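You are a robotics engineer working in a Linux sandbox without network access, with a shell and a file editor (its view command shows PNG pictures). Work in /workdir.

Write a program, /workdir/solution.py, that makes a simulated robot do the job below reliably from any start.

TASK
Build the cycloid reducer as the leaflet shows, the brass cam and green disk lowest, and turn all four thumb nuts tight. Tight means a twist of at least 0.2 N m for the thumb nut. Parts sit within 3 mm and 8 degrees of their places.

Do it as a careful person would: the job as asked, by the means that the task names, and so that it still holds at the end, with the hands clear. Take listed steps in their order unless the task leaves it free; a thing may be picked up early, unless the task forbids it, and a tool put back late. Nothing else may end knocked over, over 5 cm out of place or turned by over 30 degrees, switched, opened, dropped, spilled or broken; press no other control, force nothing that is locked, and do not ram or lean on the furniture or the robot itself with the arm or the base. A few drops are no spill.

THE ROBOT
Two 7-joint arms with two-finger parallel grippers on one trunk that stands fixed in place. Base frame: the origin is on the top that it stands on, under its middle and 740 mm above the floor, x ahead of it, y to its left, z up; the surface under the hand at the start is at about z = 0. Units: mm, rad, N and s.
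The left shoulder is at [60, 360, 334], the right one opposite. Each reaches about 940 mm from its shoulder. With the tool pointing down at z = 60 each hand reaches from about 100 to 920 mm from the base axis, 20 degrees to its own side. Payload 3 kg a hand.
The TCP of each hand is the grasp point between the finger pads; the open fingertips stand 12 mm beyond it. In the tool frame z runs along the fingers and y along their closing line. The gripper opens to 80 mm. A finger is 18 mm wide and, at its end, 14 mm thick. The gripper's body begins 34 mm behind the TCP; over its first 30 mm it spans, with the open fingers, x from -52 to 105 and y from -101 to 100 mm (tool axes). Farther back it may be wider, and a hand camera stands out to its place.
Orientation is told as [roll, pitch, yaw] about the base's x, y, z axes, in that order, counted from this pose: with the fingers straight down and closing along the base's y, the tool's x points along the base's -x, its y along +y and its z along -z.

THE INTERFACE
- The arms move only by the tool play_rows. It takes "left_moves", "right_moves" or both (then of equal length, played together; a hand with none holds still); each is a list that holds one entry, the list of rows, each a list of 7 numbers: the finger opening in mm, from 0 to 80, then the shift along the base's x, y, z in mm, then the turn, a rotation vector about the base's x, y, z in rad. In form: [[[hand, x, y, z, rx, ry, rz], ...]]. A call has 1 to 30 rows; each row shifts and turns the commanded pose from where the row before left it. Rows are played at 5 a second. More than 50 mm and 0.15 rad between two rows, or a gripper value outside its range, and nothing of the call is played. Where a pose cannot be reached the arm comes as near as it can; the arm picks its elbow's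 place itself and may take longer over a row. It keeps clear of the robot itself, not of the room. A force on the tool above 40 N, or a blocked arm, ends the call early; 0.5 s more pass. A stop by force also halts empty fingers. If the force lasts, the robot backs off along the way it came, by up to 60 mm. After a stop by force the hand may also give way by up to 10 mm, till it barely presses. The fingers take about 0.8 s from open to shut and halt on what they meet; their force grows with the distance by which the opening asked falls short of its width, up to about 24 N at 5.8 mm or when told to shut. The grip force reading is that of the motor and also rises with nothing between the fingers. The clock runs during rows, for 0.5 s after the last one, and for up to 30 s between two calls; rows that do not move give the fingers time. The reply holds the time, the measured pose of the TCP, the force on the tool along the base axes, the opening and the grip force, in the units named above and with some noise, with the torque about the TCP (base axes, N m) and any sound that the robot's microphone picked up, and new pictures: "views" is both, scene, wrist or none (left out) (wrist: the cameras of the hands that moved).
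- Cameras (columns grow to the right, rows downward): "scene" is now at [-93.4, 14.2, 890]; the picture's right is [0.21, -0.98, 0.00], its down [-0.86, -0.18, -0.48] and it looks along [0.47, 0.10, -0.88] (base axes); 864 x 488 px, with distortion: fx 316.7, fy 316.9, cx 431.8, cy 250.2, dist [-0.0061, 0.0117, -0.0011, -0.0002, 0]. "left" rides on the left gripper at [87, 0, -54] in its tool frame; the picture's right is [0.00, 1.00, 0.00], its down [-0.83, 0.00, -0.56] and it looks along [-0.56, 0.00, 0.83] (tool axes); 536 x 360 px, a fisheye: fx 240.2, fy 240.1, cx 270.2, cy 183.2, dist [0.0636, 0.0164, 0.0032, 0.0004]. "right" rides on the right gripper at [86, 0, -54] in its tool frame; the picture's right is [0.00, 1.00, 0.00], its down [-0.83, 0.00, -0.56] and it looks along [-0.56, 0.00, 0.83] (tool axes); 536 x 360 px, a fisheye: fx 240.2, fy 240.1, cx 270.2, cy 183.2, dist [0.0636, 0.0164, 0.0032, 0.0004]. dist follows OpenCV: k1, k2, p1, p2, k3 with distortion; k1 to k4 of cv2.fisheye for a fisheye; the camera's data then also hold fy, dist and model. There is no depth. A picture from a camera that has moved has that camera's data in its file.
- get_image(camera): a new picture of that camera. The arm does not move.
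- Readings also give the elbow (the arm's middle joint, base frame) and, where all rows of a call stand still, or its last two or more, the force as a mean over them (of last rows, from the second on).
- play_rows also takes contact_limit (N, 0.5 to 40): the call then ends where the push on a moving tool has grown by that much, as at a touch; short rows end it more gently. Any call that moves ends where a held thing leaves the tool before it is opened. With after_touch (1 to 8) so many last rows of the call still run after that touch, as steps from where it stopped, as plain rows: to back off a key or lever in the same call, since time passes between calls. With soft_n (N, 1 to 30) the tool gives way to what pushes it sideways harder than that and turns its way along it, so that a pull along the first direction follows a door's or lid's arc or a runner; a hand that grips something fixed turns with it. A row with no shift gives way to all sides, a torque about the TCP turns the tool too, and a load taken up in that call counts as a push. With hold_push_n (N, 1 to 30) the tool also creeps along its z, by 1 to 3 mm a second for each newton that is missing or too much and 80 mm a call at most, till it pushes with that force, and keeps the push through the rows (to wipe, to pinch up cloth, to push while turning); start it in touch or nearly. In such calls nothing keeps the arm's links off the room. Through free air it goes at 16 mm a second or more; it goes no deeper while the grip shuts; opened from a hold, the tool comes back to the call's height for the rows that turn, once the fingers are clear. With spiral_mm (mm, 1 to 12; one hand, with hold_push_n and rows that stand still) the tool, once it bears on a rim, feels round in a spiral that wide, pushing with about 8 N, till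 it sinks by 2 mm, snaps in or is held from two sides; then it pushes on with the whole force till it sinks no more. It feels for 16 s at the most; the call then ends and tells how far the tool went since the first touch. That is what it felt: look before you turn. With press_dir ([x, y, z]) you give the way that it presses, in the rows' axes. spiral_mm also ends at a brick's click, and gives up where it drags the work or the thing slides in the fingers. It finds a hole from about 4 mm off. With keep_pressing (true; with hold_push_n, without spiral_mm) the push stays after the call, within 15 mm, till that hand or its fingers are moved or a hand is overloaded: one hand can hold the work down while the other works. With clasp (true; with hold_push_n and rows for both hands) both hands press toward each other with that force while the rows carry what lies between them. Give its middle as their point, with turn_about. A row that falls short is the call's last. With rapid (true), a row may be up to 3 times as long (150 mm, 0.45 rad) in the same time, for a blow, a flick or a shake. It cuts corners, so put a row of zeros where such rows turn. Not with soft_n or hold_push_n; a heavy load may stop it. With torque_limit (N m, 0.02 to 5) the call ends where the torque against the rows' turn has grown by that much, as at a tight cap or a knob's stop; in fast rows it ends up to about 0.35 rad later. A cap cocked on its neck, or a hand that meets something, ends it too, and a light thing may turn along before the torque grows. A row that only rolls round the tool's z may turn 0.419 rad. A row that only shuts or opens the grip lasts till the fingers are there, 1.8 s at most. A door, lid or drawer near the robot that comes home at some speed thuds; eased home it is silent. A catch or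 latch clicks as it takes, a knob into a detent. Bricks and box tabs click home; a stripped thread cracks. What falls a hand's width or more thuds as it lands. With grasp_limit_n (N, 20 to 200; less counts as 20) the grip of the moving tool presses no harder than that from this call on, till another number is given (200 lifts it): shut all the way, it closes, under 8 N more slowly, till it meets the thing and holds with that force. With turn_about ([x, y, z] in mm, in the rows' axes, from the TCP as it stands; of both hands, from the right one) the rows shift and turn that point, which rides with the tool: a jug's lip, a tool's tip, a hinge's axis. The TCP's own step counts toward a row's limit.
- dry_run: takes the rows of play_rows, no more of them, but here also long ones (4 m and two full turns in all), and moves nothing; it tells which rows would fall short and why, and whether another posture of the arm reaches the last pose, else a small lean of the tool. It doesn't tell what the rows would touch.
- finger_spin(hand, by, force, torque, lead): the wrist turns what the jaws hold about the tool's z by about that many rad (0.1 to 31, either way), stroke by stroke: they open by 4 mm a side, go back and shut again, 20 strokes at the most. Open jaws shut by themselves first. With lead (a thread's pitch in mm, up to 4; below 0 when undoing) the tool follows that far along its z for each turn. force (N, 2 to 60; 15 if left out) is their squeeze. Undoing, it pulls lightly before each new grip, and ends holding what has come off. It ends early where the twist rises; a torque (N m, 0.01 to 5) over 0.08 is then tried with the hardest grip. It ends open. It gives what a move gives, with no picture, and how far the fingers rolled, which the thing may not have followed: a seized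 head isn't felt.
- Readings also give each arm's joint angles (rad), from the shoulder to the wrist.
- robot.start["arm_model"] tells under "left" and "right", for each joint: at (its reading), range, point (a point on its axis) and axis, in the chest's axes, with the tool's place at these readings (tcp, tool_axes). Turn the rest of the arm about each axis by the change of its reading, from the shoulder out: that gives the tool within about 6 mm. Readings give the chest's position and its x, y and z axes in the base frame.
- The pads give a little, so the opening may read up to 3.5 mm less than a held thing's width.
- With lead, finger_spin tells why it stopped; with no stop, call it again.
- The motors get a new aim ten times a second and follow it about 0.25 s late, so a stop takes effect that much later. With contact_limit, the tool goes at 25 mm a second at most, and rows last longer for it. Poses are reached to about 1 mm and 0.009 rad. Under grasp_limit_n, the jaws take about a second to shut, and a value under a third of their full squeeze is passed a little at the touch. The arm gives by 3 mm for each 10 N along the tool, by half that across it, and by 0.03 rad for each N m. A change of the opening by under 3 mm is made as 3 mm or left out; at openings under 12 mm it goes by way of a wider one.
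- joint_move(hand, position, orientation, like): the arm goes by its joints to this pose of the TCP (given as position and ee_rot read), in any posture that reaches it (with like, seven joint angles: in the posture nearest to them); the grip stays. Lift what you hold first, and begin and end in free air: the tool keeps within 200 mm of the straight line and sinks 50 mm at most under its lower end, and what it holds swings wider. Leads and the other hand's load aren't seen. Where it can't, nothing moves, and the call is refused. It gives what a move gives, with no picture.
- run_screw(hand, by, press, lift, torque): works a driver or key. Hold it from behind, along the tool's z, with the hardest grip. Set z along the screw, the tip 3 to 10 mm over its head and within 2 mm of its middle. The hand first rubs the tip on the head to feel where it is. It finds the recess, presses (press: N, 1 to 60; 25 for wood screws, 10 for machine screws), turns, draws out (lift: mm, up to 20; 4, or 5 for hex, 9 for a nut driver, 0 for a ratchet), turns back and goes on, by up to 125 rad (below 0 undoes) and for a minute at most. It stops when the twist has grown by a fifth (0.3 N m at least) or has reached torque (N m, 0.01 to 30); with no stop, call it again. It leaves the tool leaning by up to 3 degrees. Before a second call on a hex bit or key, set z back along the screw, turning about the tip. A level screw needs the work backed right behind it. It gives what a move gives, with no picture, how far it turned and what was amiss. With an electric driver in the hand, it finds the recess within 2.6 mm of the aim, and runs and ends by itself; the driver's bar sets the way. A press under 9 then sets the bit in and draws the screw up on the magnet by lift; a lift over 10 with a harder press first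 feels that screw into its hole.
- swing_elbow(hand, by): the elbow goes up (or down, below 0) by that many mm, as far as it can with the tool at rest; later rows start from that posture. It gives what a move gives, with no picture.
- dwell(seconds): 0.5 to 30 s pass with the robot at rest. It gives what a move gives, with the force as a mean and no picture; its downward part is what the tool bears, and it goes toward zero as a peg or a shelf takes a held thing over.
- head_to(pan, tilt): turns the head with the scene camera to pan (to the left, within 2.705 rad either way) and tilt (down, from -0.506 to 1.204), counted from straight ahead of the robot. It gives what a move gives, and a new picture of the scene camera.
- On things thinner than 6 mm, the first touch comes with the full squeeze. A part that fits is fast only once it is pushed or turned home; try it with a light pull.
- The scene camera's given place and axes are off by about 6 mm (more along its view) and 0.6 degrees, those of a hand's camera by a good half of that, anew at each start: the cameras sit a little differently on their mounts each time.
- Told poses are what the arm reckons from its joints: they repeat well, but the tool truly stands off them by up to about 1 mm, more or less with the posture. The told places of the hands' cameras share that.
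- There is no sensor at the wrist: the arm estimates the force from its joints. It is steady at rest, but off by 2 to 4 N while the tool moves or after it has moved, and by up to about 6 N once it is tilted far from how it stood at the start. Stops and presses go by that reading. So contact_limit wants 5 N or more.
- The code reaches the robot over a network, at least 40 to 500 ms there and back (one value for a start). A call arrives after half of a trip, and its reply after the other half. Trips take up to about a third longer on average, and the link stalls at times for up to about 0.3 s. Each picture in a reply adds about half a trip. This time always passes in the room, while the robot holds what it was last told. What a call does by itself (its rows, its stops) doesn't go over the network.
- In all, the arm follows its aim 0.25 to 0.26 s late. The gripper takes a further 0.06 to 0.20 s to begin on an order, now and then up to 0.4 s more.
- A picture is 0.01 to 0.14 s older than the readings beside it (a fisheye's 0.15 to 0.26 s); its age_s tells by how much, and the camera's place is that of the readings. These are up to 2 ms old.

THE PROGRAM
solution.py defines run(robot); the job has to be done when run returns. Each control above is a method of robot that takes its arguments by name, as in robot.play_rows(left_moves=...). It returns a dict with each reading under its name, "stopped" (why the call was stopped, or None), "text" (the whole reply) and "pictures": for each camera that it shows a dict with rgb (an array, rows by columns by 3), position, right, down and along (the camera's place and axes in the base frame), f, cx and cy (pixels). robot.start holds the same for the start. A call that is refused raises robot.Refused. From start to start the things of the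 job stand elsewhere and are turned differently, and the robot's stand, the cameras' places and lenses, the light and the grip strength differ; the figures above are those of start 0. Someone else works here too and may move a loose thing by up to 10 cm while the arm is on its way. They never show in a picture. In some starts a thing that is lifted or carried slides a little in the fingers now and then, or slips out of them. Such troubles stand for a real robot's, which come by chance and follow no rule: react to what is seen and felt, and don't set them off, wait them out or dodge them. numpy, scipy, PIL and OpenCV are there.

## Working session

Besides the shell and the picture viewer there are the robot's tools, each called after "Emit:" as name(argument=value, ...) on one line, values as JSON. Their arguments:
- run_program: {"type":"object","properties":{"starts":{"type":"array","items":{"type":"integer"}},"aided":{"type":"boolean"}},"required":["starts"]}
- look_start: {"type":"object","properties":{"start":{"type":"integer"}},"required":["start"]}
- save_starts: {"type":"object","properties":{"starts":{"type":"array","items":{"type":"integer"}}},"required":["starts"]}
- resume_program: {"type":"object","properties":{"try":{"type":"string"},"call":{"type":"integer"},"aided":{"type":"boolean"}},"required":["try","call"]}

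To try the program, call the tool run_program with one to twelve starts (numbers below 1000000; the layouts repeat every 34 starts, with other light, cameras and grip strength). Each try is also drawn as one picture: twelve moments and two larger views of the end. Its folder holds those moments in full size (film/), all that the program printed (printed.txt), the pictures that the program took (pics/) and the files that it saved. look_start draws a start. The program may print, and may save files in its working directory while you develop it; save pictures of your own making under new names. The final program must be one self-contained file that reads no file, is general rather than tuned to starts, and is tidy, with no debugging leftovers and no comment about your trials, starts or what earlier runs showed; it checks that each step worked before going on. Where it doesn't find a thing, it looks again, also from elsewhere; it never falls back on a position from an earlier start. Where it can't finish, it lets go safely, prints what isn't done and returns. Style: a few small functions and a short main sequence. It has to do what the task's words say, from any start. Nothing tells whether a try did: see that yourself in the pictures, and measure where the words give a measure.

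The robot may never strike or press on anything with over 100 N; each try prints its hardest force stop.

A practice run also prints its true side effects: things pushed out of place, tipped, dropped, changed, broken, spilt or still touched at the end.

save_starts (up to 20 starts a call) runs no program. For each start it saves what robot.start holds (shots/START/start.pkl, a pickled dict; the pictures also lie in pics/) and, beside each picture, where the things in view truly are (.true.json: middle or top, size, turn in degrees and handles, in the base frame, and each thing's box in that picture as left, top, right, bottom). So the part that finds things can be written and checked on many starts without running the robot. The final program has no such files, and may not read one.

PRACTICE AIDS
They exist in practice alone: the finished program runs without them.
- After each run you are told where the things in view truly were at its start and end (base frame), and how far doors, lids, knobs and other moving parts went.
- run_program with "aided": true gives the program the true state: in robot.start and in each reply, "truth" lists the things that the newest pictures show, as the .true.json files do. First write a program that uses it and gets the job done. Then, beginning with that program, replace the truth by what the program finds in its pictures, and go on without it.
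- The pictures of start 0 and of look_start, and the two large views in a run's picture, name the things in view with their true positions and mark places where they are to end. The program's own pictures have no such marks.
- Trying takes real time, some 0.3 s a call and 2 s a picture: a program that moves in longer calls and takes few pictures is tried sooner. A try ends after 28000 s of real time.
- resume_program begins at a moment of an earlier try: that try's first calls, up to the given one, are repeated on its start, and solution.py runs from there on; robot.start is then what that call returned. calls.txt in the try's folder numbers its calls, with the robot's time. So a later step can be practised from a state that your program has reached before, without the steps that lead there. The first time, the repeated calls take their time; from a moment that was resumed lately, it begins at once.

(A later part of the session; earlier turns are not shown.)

```bash
cd /workdir; wc -l dev/p*.py; cat dev/build.sh
```

```text
  331 dev/p1_model.py
  275 dev/p2_vision.py
  176 dev/p3_hand.py
  187 dev/p4_plan.py
  596 dev/p5_bench.py
   18 dev/pads.py
   13 dev/pk.py
   10 dev/plot.py
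 1606 total
#!/bin/bash
# usage: dev/build.sh [extra files]  -> solution.py
cd /workdir; cat dev/p[0-9]_*.py "$@" > solution.py; python3 -m py_compile solution.py
```

```bash
cd /workdir; cat dev/p1_model.py
```

```text
"""Builds the cycloid reducer of the leaflet with two arms. Lengths are in mm, poses are 4 x 4 matrices."""
from collections import Counter, namedtuple
from contextlib import suppress
from copy import copy
from functools import cached_property, lru_cache, partial
from itertools import product

import cv2
import numpy as np
from numpy import cos, pi, sin
from numpy.linalg import inv, norm
from scipy.ndimage import label, maximum_filter
from scipy.optimize import least_squares
from scipy.spatial import cKDTree
from scipy.spatial.transform import Rotation


class Failed(Exception):
    """A step did not work out, but may at another go."""


class Stuck(Exception):
    """The job can't be finished."""


# ---------------------------------------------------------------- poses

def pose(x=0.0, y=0.0, z=0.0, yaw=0.0, pitch=0.0, roll=0.0):
    T = np.eye(4)
    T[:3, :3] = Rotation.from_euler("xyz", (roll, pitch, yaw)).as_matrix()
    T[:3, 3] = x, y, z
    return T


def motion(step):
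    """The pose that shifts by step[:3] and turns by the rotation vector step[3:]."""
    T = np.eye(4)
    T[:3, :3] = Rotation.from_rotvec(step[3:]).as_matrix()
    T[:3, 3] = step[:3]
    return T


def step_of(T):
    return np.r_[T[:3, 3], Rotation.from_matrix(T[:3, :3]).as_rotvec()]


def step_between(A, B):
    """Shift and turn from pose A to pose B, along the robot's axes."""
    return np.r_[B[:3, 3] - A[:3, 3], Rotation.from_matrix(B[:3, :3] @ A[:3, :3].T).as_rotvec()]


def apply(T, points):
    return points @ T[:3, :3].T + T[:3, 3]


def each(poses, points):
    return points @ poses[:, :3, :3].transpose(0, 2, 1) + poses[:, None, :3, 3]


def raised(T, height):
    return pose(z=height) @ T


def yaw_of(T):
    return np.arctan2(T[1, 0], T[0, 0])


def apart(A, B):
    """Distance of two poses as seen from above."""
    return norm(A[:2, 3] - B[:2, 3])


def unit(vector):
    return vector / norm(vector)


def wrap(angle, period=2 * pi):
    return (angle + period / 2) % period - period / 2


def grid(*axes):
    return np.stack(np.meshgrid(*axes, indexing="ij"), -1).reshape(-1, len(axes))


DOWN = np.diag([-1.0, 1.0, -1.0, 1.0])  # the tool's axes with the fingers straight down


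# ---------------------------------------------------------------- shapes
# A plane figure is a function of (x, y): the distance to its outline, below zero inside.

def disc(radius, x0=0.0):
    return lambda x, y: np.hypot(x - x0, y) - radius


def slab(half_x, half_y, corner=0.0, x0=0.0):
    def figure(x, y):
        a, b = abs(x - x0) - half_x + corner, abs(y) - half_y + corner
        return np.hypot(np.maximum(a, 0), np.maximum(b, 0)) + np.minimum(np.maximum(a, b), 0) - corner
    return figure


def around(count, figure, phase=0.0):
    """The figure repeated count times round the origin."""
    def repeated(x, y):
        radius, angle = np.hypot(x, y), wrap(np.arctan2(y, x) - phase, 2 * pi / count)
        return figure(radius * cos(angle), radius * sin(angle))
    return repeated


def lobes(mean, *heights, count, phase=0.0):
    def figure(x, y):
        angle = count * (np.arctan2(y, x) - phase)
        return np.hypot(x, y) - mean - sum(h * cos((k + 1) * angle) for k, h in enumerate(heights))
    return figure


def union(*figures):
    return lambda x, y: np.minimum.reduce([f(x, y) for f in figures])


def cut(figure, *holes):
    return lambda x, y: np.maximum(figure(x, y), -union(*holes)(x, y))


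def keyed(radius, flat, x0=0.0, side=1):
    """A circle with a flat on its +x (side 1) or -x (side -1) side."""
    return lambda x, y: np.maximum(np.hypot(x - x0, y) - radius, side * (x - x0) - flat)


@lru_cache(None)
def outline(figure, radius):
    """Points about 1 mm apart on the figure's outline, their normals and the index of each one's successor."""
    line = np.arange(-radius - 1, radius + 1, 0.25)
    inside = (figure(line[None], line[:, None]) < 0).astype(np.uint8)
    loops = [line[c[::4, 0]] for c in cv2.findContours(inside, cv2.RETR_LIST, cv2.CHAIN_APPROX_NONE)[0]]
    starts = np.cumsum([0] + [len(loop) for loop in loops])
    successor = np.concatenate([np.roll(np.arange(a, b), -1) for a, b in zip(starts, starts[1:])])
    xy = np.vstack(loops)
    for _ in range(3):
        value = figure(*xy.T)
        slope = np.stack([figure(*(xy + d).T) - figure(*(xy - d).T) for d in np.eye(2) * 0.01], 1) / 0.02
        xy = xy - slope * (value / np.maximum((slope ** 2).sum(1), 0.25))[:, None]
    return xy, slope / np.maximum(norm(slope, axis=1, keepdims=True), 1e-6), successor


Layer = namedtuple("Layer", "figure bottom top upper_chamfer lower_chamfer", defaults=(0, 0))


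class Shape:
    """A stack of layers that looks the same after a turn by `period` (0: after any turn)."""

    def __init__(self, radius, period, *layers, face=0):
        self.radius, self.period, self.layers = radius, period, [Layer(*layer) for layer in layers]
        self.height, self.face, self.turn = max(layer.top for layer in self.layers), self.layers[face], np.eye(4)

    def hides(self, points, eye):
        """Which of the points cannot be seen from the eye through this shape."""
        distance = norm(eye - points, axis=1)
        rays = (eye - points) / distance[:, None]
        rise = np.where(abs(rays[:, 2]) < 1e-6, 1e-6, rays[:, 2])
        hidden = np.zeros(len(points), bool)
        for figure, z0, z1, upper, lower in self.layers:
            a, b = np.sort([np.clip((z - points[:, 2]) / rise, 0, distance) for z in (z0 + 0.1, z1 - 0.1)], 0)
            along = a[:, None] + np.minimum(b - a, 100 + z1 - z0)[:, None] * np.linspace(0, 1, 12)
            x, y, z = (points[:, k, None] + along * rays[:, k, None] for k in range(3))
            inset = np.maximum(np.maximum(upper - z1 + z, lower - z + z0), 0)
            hidden |= (a != b) & ((figure(x, y) + inset).min(1) < -0.15)
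        return hidden

    def edges(self, eye):
        """Points and tangents of the edges that face the eye."""
        points, tangents = [], []
        for figure, z0, z1, upper, lower in self.layers:
            xy, normal, successor = outline(figure, self.radius)
            wall, over, under = ((eye[:2] - xy) * normal).sum(1), eye[2] - z1, z0 - eye[2]
            tall = wall * (z1 - z0) > 1.2e-2 * (((eye[:2] - xy) ** 2).sum(1) + over ** 2)
            rings = [(upper, z1, (wall < 0) | tall | (upper > 0) if over > 0 else wall + over * (upper > 0) > 0),
                     (lower, z0, (under > 0) | (wall + under * (lower > 0) > 0))]
            rings += [(0, z1 - upper, tall | (wall < 0) & (wall + over > 0))] * bool(upper)
            rings += [(0, z0 + lower, wall > 0)] * bool(lower)
            for inset, z, seen in rings:
                points.append(np.c_[xy - inset * normal, 0 * wall + z][seen])
                tangents.append(np.c_[-normal[:, 1], normal[:, 0], 0 * wall][seen])
            for corner in xy[(wall > 0) != (wall[successor] > 0)]:
                points.append(grid(corner[:1], corner[1:], np.arange(z0 + 2, z1 - 1.5)))
                tangents.append(np.tile([0.0, 0.0, 1.0], (len(points[-1]), 1)))
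        return np.vstack(points), np.vstack(tangents)

    @cached_property
    def surface(self):
        """Points a few mm apart on the walls and top faces."""
        points = []
        for figure, z0, z1, _, _ in self.layers:
            rim = outline(figure, self.radius)[0][::2 + self.radius // 50]
            face = grid(*[np.arange(-self.radius, self.radius, 7.0)] * 2)
            face = face[figure(*face.T) < 0]
            points += [np.c_[rim, np.full(len(rim), z)] for z in np.linspace(z1, z0, 2 + int(z1 - z0) // 12)]
            points.append(np.c_[face, np.full(len(face), z1)])
        return np.vstack(points)

    @cached_property
    def core(self):
        """Points just inside the outline of the face, at half its height."""
        rim, normal, _ = outline(self.face.figure, self.radius)
        return np.c_[rim - 2 * normal, np.full(len(rim), (self.face.bottom + self.face.top) / 2)]

    def turns(self, step):
        """Angles about a step apart that cover all the ways in which the shape can look."""
        return np.linspace(-self.period / 2, self.period / 2, int(self.period / step) + 1, endpoint=False)

    def equivalents(self, T):
        """The poses in which the shape looks as it does at T."""
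        count = round(2 * pi / self.period) if self.period else 32
        return [T @ pose(yaw=2 * pi * k / count) for k in range(count)]


class Tipped(Shape):
    """A shape that is tipped over into the pose `turn`; its layers tell roughly how it looks from above."""

    def __init__(self, shape, turn, radius, period, *layers):
        super().__init__(radius, period, *layers)
        self.shape, self.turn, self.surface = shape, turn, apply(turn, shape.surface)
        self.height = self.surface[:, 2].max()

    def hides(self, points, eye):
        return self.shape.hides(apply(inv(self.turn), points), apply(inv(self.turn), eye))

    def edges(self, eye):
        points, tangents = self.shape.edges(apply(inv(self.turn), eye))
        return apply(self.turn, points), tangents @ self.turn[:3, :3].T


PLATE_TOP, RING_RADIUS, POST_RADIUS, THROW, LAYER = 78.0, 56.0, 80.6, 3.0, 9.0
LOBE = 2 * pi / 7


def cam_shape(flat_side):
    """A cam; its x axis points from the bore to its middle."""
    return Shape(15, 2 * pi, (cut(disc(14.7), keyed(5.25, 3.5, -THROW, flat_side)), 0, LAYER))


def disk_shape(lobe_phase):
    """A lobed disk; its x axis points at one of the seven holes."""
    rim = lobes(46.3, 2.9, -0.2, count=7, phase=lobe_phase)
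    return Shape(50, LOBE, (cut(rim, disc(15.2), around(7, disc(9.3, 29))), 0, LAYER))


def rack_pegs(x, y):
    return np.hypot(abs(abs(x) - 49.6) - 24.8, abs(y) - 25.8) - 3


BASE = Shape(100, pi / 2,
             (slab(69.3, 69.3, 12), 70, PLATE_TOP),
             (around(8, disc(3.9, RING_RADIUS)), PLATE_TOP, 100.5, 1.5),
             (around(4, disc(6.4, POST_RADIUS), pi / 4), PLATE_TOP, 102.3),
             (around(4, disc(2.85, POST_RADIUS), pi / 4), 102.3, 123.5))
SHAFT = Shape(6, 2 * pi, (lambda x, y: keyed(4.95, 3.1)(y, x), PLATE_TOP, 94.5, 1.1))  # its flat faces +y
ROLLER = Shape(9, 0, (cut(disc(9), disc(4.25)), 0, 22, 1.05, 1.05))

SHAPES = {
    "roller": ROLLER,
    "lying roller": Tipped(ROLLER, pose(-11, 0, 9, pitch=pi / 2), 14, pi, (slab(11, 9.5), 0, 12)),
    "brass cam": cam_shape(-1),
    "green disk": disk_shape(LOBE / 2),
    "steel cam": cam_shape(1),
    "yellow disk": disk_shape(0),
    "flange": Shape(37, LOBE, (around(7, disc(5.95, 29)), 0, 16.5, 0, 1.5), (disc(36.9), 16.5, 22, 0.7),
                    (disc(19.9), 22, 49.5, 2), face=1),
    "bearing": Shape(26, 0, (cut(disc(25.7), disc(20.35)), 0, 12, 1.35)),
    "cover": Shape(90, pi / 2, (cut(union(disc(35.65), around(4, slab(64.25, 8.8, 8.8)),
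                                          around(4, slab(88.8, 8.8, 8.8), pi / 4)),
                                    disc(26.5), around(4, disc(3.5, POST_RADIUS), pi / 4)), 0, 7.7)),
    "nut": Shape(13, pi / 5, (cut(lobes(12.35, 0.45, count=10), disc(3.3)), 0, 12)),
    "rack": Shape(112, pi, (slab(98.7, 49.5), 0, 6), (rack_pegs, 6, 14)),
    "leaflet": Tipped(Shape(212, pi, (slab(148.5, 210), -1, 0)), pose(pitch=-pi / 3) @ pose(148.5), 212, 0.8,
                      (slab(4, 210, 0, 4), 0, 6), (slab(150, 210, 0, 150), 0, 257)),
    "base": Shape(100, pi, (slab(62, 84), 0, 8), (slab(52, 55), 8, 70), *BASE.layers, *SHAFT.layers),
    "mast": Shape(95, 0, (disc(48), 0, 46), (disc(33), 46, 85), (slab(81, 25, 5, -9), 85, 102), (disc(21, -3), 102, 400)),
    "arm": Shape(160, 0, (slab(95, 98, 20, -60), 0, 20), (disc(72), 0, 55), (disc(62), 55, 400)),
    "leeway": Shape(84, 0, (cut(disc(82), disc(62)), 0, 400)),  # the robot lets no hand come nearer to an arm's foot
}

# Hue (degrees), saturation and brightness (the table's is 110), each from and to.
WHITE, GREY = (0, 360, 0, 0.28, 80, 999), (0, 360, 0, 0.35, 0, 999)
YELLOW, TABLE = (31, 62, 0.22, 1, 55, 999), (8, 33, 0.25, 0.62, 30, 999)
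PAINTS = {
    "roller": WHITE, "lying roller": WHITE, "leaflet": WHITE, "brass cam": YELLOW, "yellow disk": YELLOW,
    "steel cam": (0, 360, 0, 0.22, 55, 999), "green disk": (110, 170, 0.25, 1, 30, 999),
    "flange": (195, 240, 0.4, 1, 20, 999), "bearing": (0, 360, 0, 0.3, 0, 999), "cover": (-15, 12, 0.45, 1, 60, 999),
    "nut": (0, 360, 0, 0.28, 0, 85), "rack": (0, 360, 0, 0.2, 80, 999),
}


class Thing:
    """Something of a known kind at a pose."""

    def __init__(self, kind, T):
        self.kind, self.pose, self.shape, self.part = kind, T, SHAPES[kind], kind.replace("lying ", "")

    @property
    def points(self):
        return apply(self.pose, self.shape.surface)

    @property
    def middle(self):
        return self.pose[:3, 3] + self.pose[:3, 2] * self.shape.height / 2

    @property
    def flat(self):
        return self.pose[2, 2] > 0.9995

    def floor(self, T):
        """The height of the highest face of this thing that lies below the pose T."""
        x, y, z = apply(inv(self.pose), T[:3, 3])
        return max([0] + [self.pose[2, 3] + top for figure, _, top, _, _ in self.shape.layers if top < z and figure(x, y) < 0])

    def clashes(self, other):
        """Tells whether the other thing would reach into this one."""
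        x, y, z = apply(inv(self.pose) @ other.pose, other.shape.core).T
        return any(((figure(x, y) < -1) & (bottom < z) & (z < top)).any() for figure, bottom, top, _, _ in self.shape.layers)


def hand_boxes(width, shut_to=80):
    """The hand as boxes (lower corner, upper corner) in the tool frame; the first six are the fingers."""
    w, v = width / 2, min(width, shut_to) / 2
    return np.array([[(-9, v, -6), (9, w + 14, 12)], [(-9, -w - 14, -6), (9, -v, 12)],
                     [(-11, v + 5, -14), (11, w + 20, -6)], [(-11, -w - 20, -14), (11, -v - 5, -6)],
                     [(-11, v + 5, -35), (11, w + 26, -14)], [(-11, -w - 26, -35), (11, -v - 5, -14)],
                     [(-21, -103, -135), (21, 103, -34)], [(-53, -17, -82), (-21, 17, -44)],
                     [(72, -16, -84), (112, 16, -47)], [(21, -8, -100), (72, 8, -68)],
                     [(-44, -32, -300), (44, 32, -90)]], float)
```

```bash
cd /workdir; cat dev/p2_vision.py
```

```text
# ---------------------------------------------------------------- fitting shapes to pictures

FREE = 3, 3, 3, 0.1, 0.1, 0.1  # how far a guess may be off for a thing that does not lie flat


def camera_pose(picture):
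    T = np.eye(4)
    T[:3] = np.column_stack([picture[key] for key in ("right", "down", "along", "position")])
    return T


def slope_products(tones):
    """The products xx, xy and yy of the image's slopes, summed over the colours."""
    dx, dy = (cv2.Sobel(tones, cv2.CV_32F, *d, scale=0.125) for d in ((1, 0), (0, 1)))
    return cv2.merge([cv2.transform(a * b, np.ones((1, 3))) for a, b in ((dx, dx), (dx, dy), (dy, dy))])


def painted(rgb, paint):
    """Where the colours lie within the paint's range."""
    hue, saturation, brightness = cv2.split(cv2.cvtColor(np.maximum(rgb, 0), cv2.COLOR_RGB2HSV))
    return (((hue - paint[0]) % 360 <= paint[1] - paint[0]) & (paint[2] <= saturation) & (saturation <= paint[3])
            & (paint[4] <= brightness) & (brightness <= paint[5]))


class View:
    """A picture and its camera; for a hand camera also the hand, its pose and its opening."""

    def __init__(self, picture, hand=None):
        self.picture, self.hand, self.told = picture, hand, camera_pose(picture)
        rgb = np.array(picture["rgb"], np.float32)
        rgb *= np.clip(110 / np.median(np.r_[rgb[painted(rgb, TABLE), 0], 110]), 0.6, 1.6)
        self.tones = np.sqrt(rgb + 8)
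        if hand:
            self.tool, self.width = self.told @ inv(hand.told_mount), hand.width

    @property
    def pose(self):
        return self.tool @ self.hand.mount if self.hand else self.told

    def in_hand(self):
        """This view with the tool frame in place of the robot's."""
        view = copy(self)
        view.tool = np.eye(4)
        return view

    def project(self, points):
        p, k = self.picture, self.picture["dist"]
        x, y, z = np.moveaxis(apply(inv(self.pose), points), -1, 0)
        off_axis = np.hypot(x, y) + 1e-9
        if p["model"] == "fisheye":
            angle = np.arctan2(off_axis, z)
            scale = angle * np.polyval([*k[::-1], 1], angle ** 2) / off_axis
        else:
            z = np.maximum(z, 1.0)
            scale = np.polyval([k[1], k[0], 1], (off_axis / z) ** 2) / z
        return np.stack([p["f"] * x * scale + p["cx"], p["fy"] * y * scale + p["cy"]], -1)

    def shows(self, points, things=()):
        """Which points lie in the picture, hidden neither by the hand nor by the things."""
        uv, (rows, columns) = self.project(points), self.tones.shape[:2]
        seen = ((uv > 4) & (uv < (columns - 5, rows - 5))).all(1)
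        if self.hand:
            seen &= norm(uv - (self.picture["cx"], self.picture["cy"]), axis=1) < 0.52 * columns
            eye = self.hand.mount[:3, 3]
            rays = apply(inv(self.tool), points) - eye + 1e-9
            for low, high in hand_boxes(self.width)[:7]:
                a, b = (low - 0.7 - eye) / rays, (high + 0.7 - eye) / rays
                enter = np.minimum(a, b).max(1)
                seen &= ~((enter < np.maximum(a, b).min(1)) & (enter > 0) & (enter < 1))
        for thing in things:
            near = seen & (self.off_sight(points, thing) < np.hypot(thing.shape.radius, thing.shape.height / 2))
            if near.any():
                seen[near] = ~self.hidden(points[near], thing.shape, thing.pose)
        return seen

    def off_sight(self, points, thing):
        """How far the middle of the thing lies from the lines of sight through the points."""
        rays = points - self.pose[:3, 3]
        return norm(np.cross(rays, thing.middle - self.pose[:3, 3]), axis=-1) / norm(rays, axis=-1)

    def share(self, thing, others):
        """The share of the thing that lies open to this view."""
        return self.shows(thing.points[::1 + len(thing.shape.surface) // 60], others).mean()

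    def hidden(self, points, shape, T):
        return shape.hides(apply(inv(T), points), apply(inv(T), self.pose[:3, 3]))

    def edges(self, shape, T, others=()):
        """The shape's visible edge points and tangents, in its own frame."""
        points, tangents = shape.edges(apply(inv(T), self.pose[:3, 3]))
        seen = self.shows(apply(T, points), others) & ~self.hidden(apply(T, points), shape, T)
        return points[seen], tangents[seen]

    def normals(self, points, tangents, T):
        uv = self.project(apply(T, points))
        along = self.project(apply(T, points + 0.05 * tangents)) - uv
        return uv, along[:, ::-1] * (1, -1) / (norm(along, axis=1, keepdims=True) + 1e-9)


def sample(image, uv):
    uv = np.asarray(uv, np.float32)
    return cv2.remap(image, uv[..., 0], uv[..., 1], cv2.INTER_LINEAR)


def nearest_edges(view, uv, normal, reach):
    """For each point the offset (pixels) along its normal to the likeliest edge, and that edge's contrast."""
    offsets = np.arange(-reach - 1.5, reach + 1.6, 0.5)
    lines = uv[:, None] + offsets[:, None] * normal[:, None]
    along = (normal[:, ::-1] * (1, -1))[:, None]
    profile = sum(sample(view.tones, lines + k * along) for k in (-1, 0, 1)) / 3
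    contrast = norm(profile[:, 2:] - profile[:, :-2], axis=-1)
    before, here, after = contrast[:, :-2], contrast[:, 1:-1], contrast[:, 2:]
    merit = (here > before) * (here >= after) * np.sqrt(here) * np.exp(-0.5 * (offsets[2:-2] / reach) ** 2)
    best = np.arange(len(uv)), merit.argmax(1)
    a, b, c = before[best], here[best], after[best]
    return offsets[2:-2][best[1]] + 0.25 * (a - c) / np.minimum(a - 2 * b + c, -1e-6), b * (merit[best] > 0)


def edge_terms(view, points, tangents, T, reach):
    """Normal equations for the step of T that lays the edges on the picture's, and which edges match already."""
    if len(points) == 0:
        return np.zeros((6, 6)), np.zeros(6), np.zeros(0, bool)
    uv, normal = view.normals(points, tangents, T)
    offset, contrast = nearest_edges(view, uv, normal, reach)
    slope = np.stack([((view.project(apply(T, points + d)) - uv) * normal).sum(1) for d in np.eye(3) * 0.01], 1) / 0.01
    jacobian = np.c_[slope, np.cross(points, slope)]
    weight = np.clip(contrast - 0.2, 0, 1) / (1 + (offset / (0.4 * reach)) ** 2) ** 2
    return jacobian.T @ (jacobian * weight[:, None]), jacobian.T @ (weight * offset), \
        (abs(offset) < 0.9) & (contrast > 0.3)


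def fit(shape, guess, views, spread, others=(), reaches=(4, 3, 2, 1.5, 1.5)):
    """The pose near guess (within spread: three shifts, three turns) that fits the views, and the matching share."""
    T, stiffness = guess, 1 / np.square(spread)
    for reach in reaches:
        terms = [edge_terms(view, *view.edges(shape, T, others), T, reach) for view in views]
        pull = sum(t[1] for t in terms) - stiffness * step_of(inv(guess) @ T)
        T = T @ motion(np.linalg.solve(sum(t[0] for t in terms) + np.diag(stiffness), pull))
    matches = np.concatenate([t[2] for t in terms])
    return T, matches.sum() / max(len(matches), 25)


@lru_cache(3)
def blurred_slopes(view, blur):
    return cv2.GaussianBlur(slope_products(view.tones), (0, 0), blur)


def edge_support(view, points, tangents, poses, blur):
    """For each of the poses, how strongly the picture shows edges where these would lie (0 to 1)."""
    if len(points) == 0:
        return np.zeros(len(poses))
    if len(poses) > 500:
        return np.concatenate([edge_support(view, points, tangents, poses[k:k + 500], blur) for k in range(0, len(poses), 500)])
    thin = 1 + len(points) // 400
    points, tangents, poses = points[::thin], tangents[::thin], np.asarray(poses)
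    uv, ahead = (view.project(each(poses, p)) for p in (points, points + 0.05 * tangents))
    tx, ty = np.moveaxis(ahead - uv, -1, 0)
    xx, xy, yy = np.moveaxis(sample(blurred_slopes(view, blur), uv), -1, 0)
    across = (xx * ty * ty - 2 * xy * tx * ty + yy * tx * tx) / (tx * tx + ty * ty + 1e-12)
    return ((2 * across - xx - yy) / (xx + yy + 0.15)).mean(1)


def best_pose(shape, poses, views, others=(), blur=1.0):
    """Of poses that lie close together, the one whose edges the views support most."""
    middle = poses[len(poses) // 2]
    support = sum(edge_support(view, *view.edges(shape, middle, others), poses, blur) for view in views)
    return poses[int(np.argmax(support))]


def best_of(shape, poses, views, others=()):
    """Of poses in which different edges show, the one whose edges the views support most."""
    def support(T, view):
        points, tangents = view.edges(shape, T, others)
        return edge_support(view, points, tangents, [T], 0.8)[0] * len(points)
    return max(poses, key=lambda T: sum(support(T, view) for view in views))


def tilted_pose(kind, middle, tilt, views, others):
    """The pose near a point, and tilted about so much, that fits the views best; and how well it does."""
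    shape, random = SHAPES[kind], np.random.default_rng(0)
    centre = pose(z=-shape.height / 2)
    masks = [cv2.blur(cv2.dilate(np.float32(painted(view.tones ** 2 - 8, PAINTS[kind])), np.ones((9, 9))), (5, 5)) for view in views]

    def shifted(T, span, blur):
        poses, support = np.tile(T @ centre, (125, 1, 1)), 0
        poses[:, :3, 3] += grid(*[np.linspace(-span, span, 5)] * 3)
        for view, mask in zip(views, masks):
            points, tangents = (part[::1 + len(part) // 100] for part in view.edges(shape, T @ centre, others))
            if len(points):
                support += edge_support(view, points, tangents, poses, blur) + sample(mask, view.project(each(poses, points))).mean(1) / 2
        return np.max(support), poses[np.argmax(support)] @ inv(centre)

    poses = [pose(*middle, yaw, tilt) @ pose(yaw=random.uniform(-pi, pi)) for yaw in np.linspace(-pi, pi, 36)]
    for span, blur, turn in ((10, 3, 0.08), (5, 2, 0.12), (2.5, 1.5, 0.07)):
        poses = [T @ motion(random.normal(0, (0, 0, 0, turn, turn, turn * 40 / shape.radius))) for T in poses for _ in range(3)]
        poses = [T for _, T in sorted((shifted(T, span, blur) for T in poses), key=lambda found: -found[0])[:12]]
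    return max((fit(shape, T @ centre, views, FREE, others) for T in poses[:4]), key=lambda found: found[1])


def nearby(T, shift, shift_step, turn=0.0, turn_step=1.0):
    """Poses round T: shifted along its x and y, turned about its z."""
    shifts, turns = (np.linspace(-a, a, 2 * int(round(a / b)) + 1) for a, b in ((shift, shift_step), (turn, turn_step)))
    return [T @ pose(x, y, 0, yaw) for x, y, yaw in grid(shifts, shifts, turns)]


def pad_edges(width):
    """Points and tangents of the finger pads' clear edges, in the tool frame."""
    corners = np.array([(8.9, 0.5, 10.3), (8.9, 9.2, 10.3), (8.9, 9.4, -4.7), (8.9, 8.2, -4.9), (-8.9, 8.4, -4.7),
                        (-8.9, 0.3, -4.6)]) + (0, width / 2, 0)
    shares = np.linspace(0.15, 0.85, 12)[:, None]
    sides = [(corners[k] * (1, s, 1), corners[k + 1] * (1, s, 1)) for k in (0, 1, 3, 4) for s in (1, -1)]
    return (np.vstack([a + shares * (b - a) for a, b in sides]),
            np.vstack([np.tile((b - a) / norm(b - a), (len(shares), 1)) for a, b in sides]))


# ---------------------------------------------------------------- finding things on the table

class Chart:
    """Pictures laid on level planes over the table, the nearest one counting most."""

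    def __init__(self, views, things, cell):
        self.views, self.things, self.cell, self.planes = views, things, cell, {}
        eyes = np.array([view.pose[:2, 3] for view in views])
        corners = np.clip([eyes.min(0) - 500, eyes.max(0) + 500], (-90, -1000), (850, 1000)).T
        self.xs, self.ys = (a + cell * np.arange((b - a) / cell // 5 * 5) for a, b in corners)

    def plane(self, z):
        """The colours at this height, and the edges there as cosine and sine of their doubled direction."""
        if z not in self.planes:
            xs, ys, size = self.xs[2::5], self.ys[2::5], (len(self.ys), len(self.xs))
            points, total = grid(xs, ys, [z]), np.full((*size[::-1], 6), 1e-9, np.float32)
            for view in self.views:
                distance = norm(points - view.pose[:3, 3], axis=1)
                weight = (distance < 2.1 * view.pose[2, 3]) * (300 / np.maximum(distance, 250)) ** 4
                weight[weight > 0] *= view.shows(points[weight > 0], self.things)
                weight = cv2.GaussianBlur(np.float32(weight).reshape(len(xs), -1), (3, 3), 0.5) ** 2 / (weight.max() + 1e-9)
                tones = sample(view.tones, cv2.resize(np.float32(view.project(points)).reshape(len(xs), -1, 2), size))
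                yy, xy, xx = cv2.split(cv2.GaussianBlur(slope_products(tones), (0, 0), 0.8))
                layers = cv2.merge([tones, (xx - yy) / (xx + yy + 0.08), 2 * xy / (xx + yy + 0.08), np.ones_like(xx)])
                total += cv2.resize(weight, size)[..., None] * layers
            self.planes[z] = np.float16(total[..., :5] / total[..., 5:])
        return np.float32(self.planes[z][..., :3]) ** 2 - 8, *np.float32(np.moveaxis(self.planes[z][..., 3:], 2, 0))

    def likely(self, shape, paint, floor=0, lenience=0):
        """Scores and poses at which the outline and the paint of the shape's face show, the likeliest first."""
        (colours, cosines, sines), figure = self.plane(round((floor + shape.face.top) / 3) * 3), shape.face.figure
        inside, half = np.float32(painted(colours, paint)), int(shape.radius / self.cell) + 2
        offsets, score, yaws = self.cell * grid(*[np.arange(-half, half + 1)] * 2), 0 * inside, 0 * inside
        for yaw in shape.turns(3 / shape.radius):
            turn = pose(yaw=yaw)[:2, :2]
            xy, normal = (part @ turn.T for part in outline(figure, shape.radius)[:2])
            kernels = np.zeros((3, 2 * half + 1, 2 * half + 1), np.float32)
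            np.add.at(kernels[:2], (slice(None), *(np.round(xy / self.cell).astype(int) + half).T),
                      np.array([normal[:, 0] ** 2 - normal[:, 1] ** 2, 2 * normal.prod(1)]) / len(xy))
            kernels[2].flat = unit(figure(*(offsets @ turn).T) < -1) ** 2
            a, b, share = (cv2.filter2D(image, -1, kernel, borderType=cv2.BORDER_CONSTANT)
                           for image, kernel in zip((cosines, sines, inside), kernels))
            yaws[(a + b + lenience) * share > score] = yaw
            score = np.maximum(score, (a + b + lenience) * share)
        peaks = sorted(np.argwhere((score == maximum_filter(score, 9)) & (score > 0.2)), key=lambda at: -score[tuple(at)])
        return [(score[i, j], pose(self.xs[i], self.ys[j], 0, yaws[i, j])) for i, j in peaks]

    def table_edges(self):
        """The x of the table's far edge and the y of its right edge."""
        patches = label(cv2.blur(np.float32(painted(self.plane(6)[0], TABLE)), (7, 7)) > 0.8)[0]
        i, j = np.nonzero(patches == 1 + np.bincount(patches.ravel())[1:].argmax())
        return self.xs[i.max()] + 3 * self.cell, self.ys[j.min()] - 3 * self.cell


def best_views(views, thing, others, count=3):
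    """The nearest views that show most of the thing."""
    merit = [view.share(thing, others) / norm(view.pose[:3, 3] - thing.pose[:3, 3]) for view in views]
    return [views[k] for k in np.argsort(merit)[::-1][:count] if merit[k] >= 0.5 * max(merit)]
```

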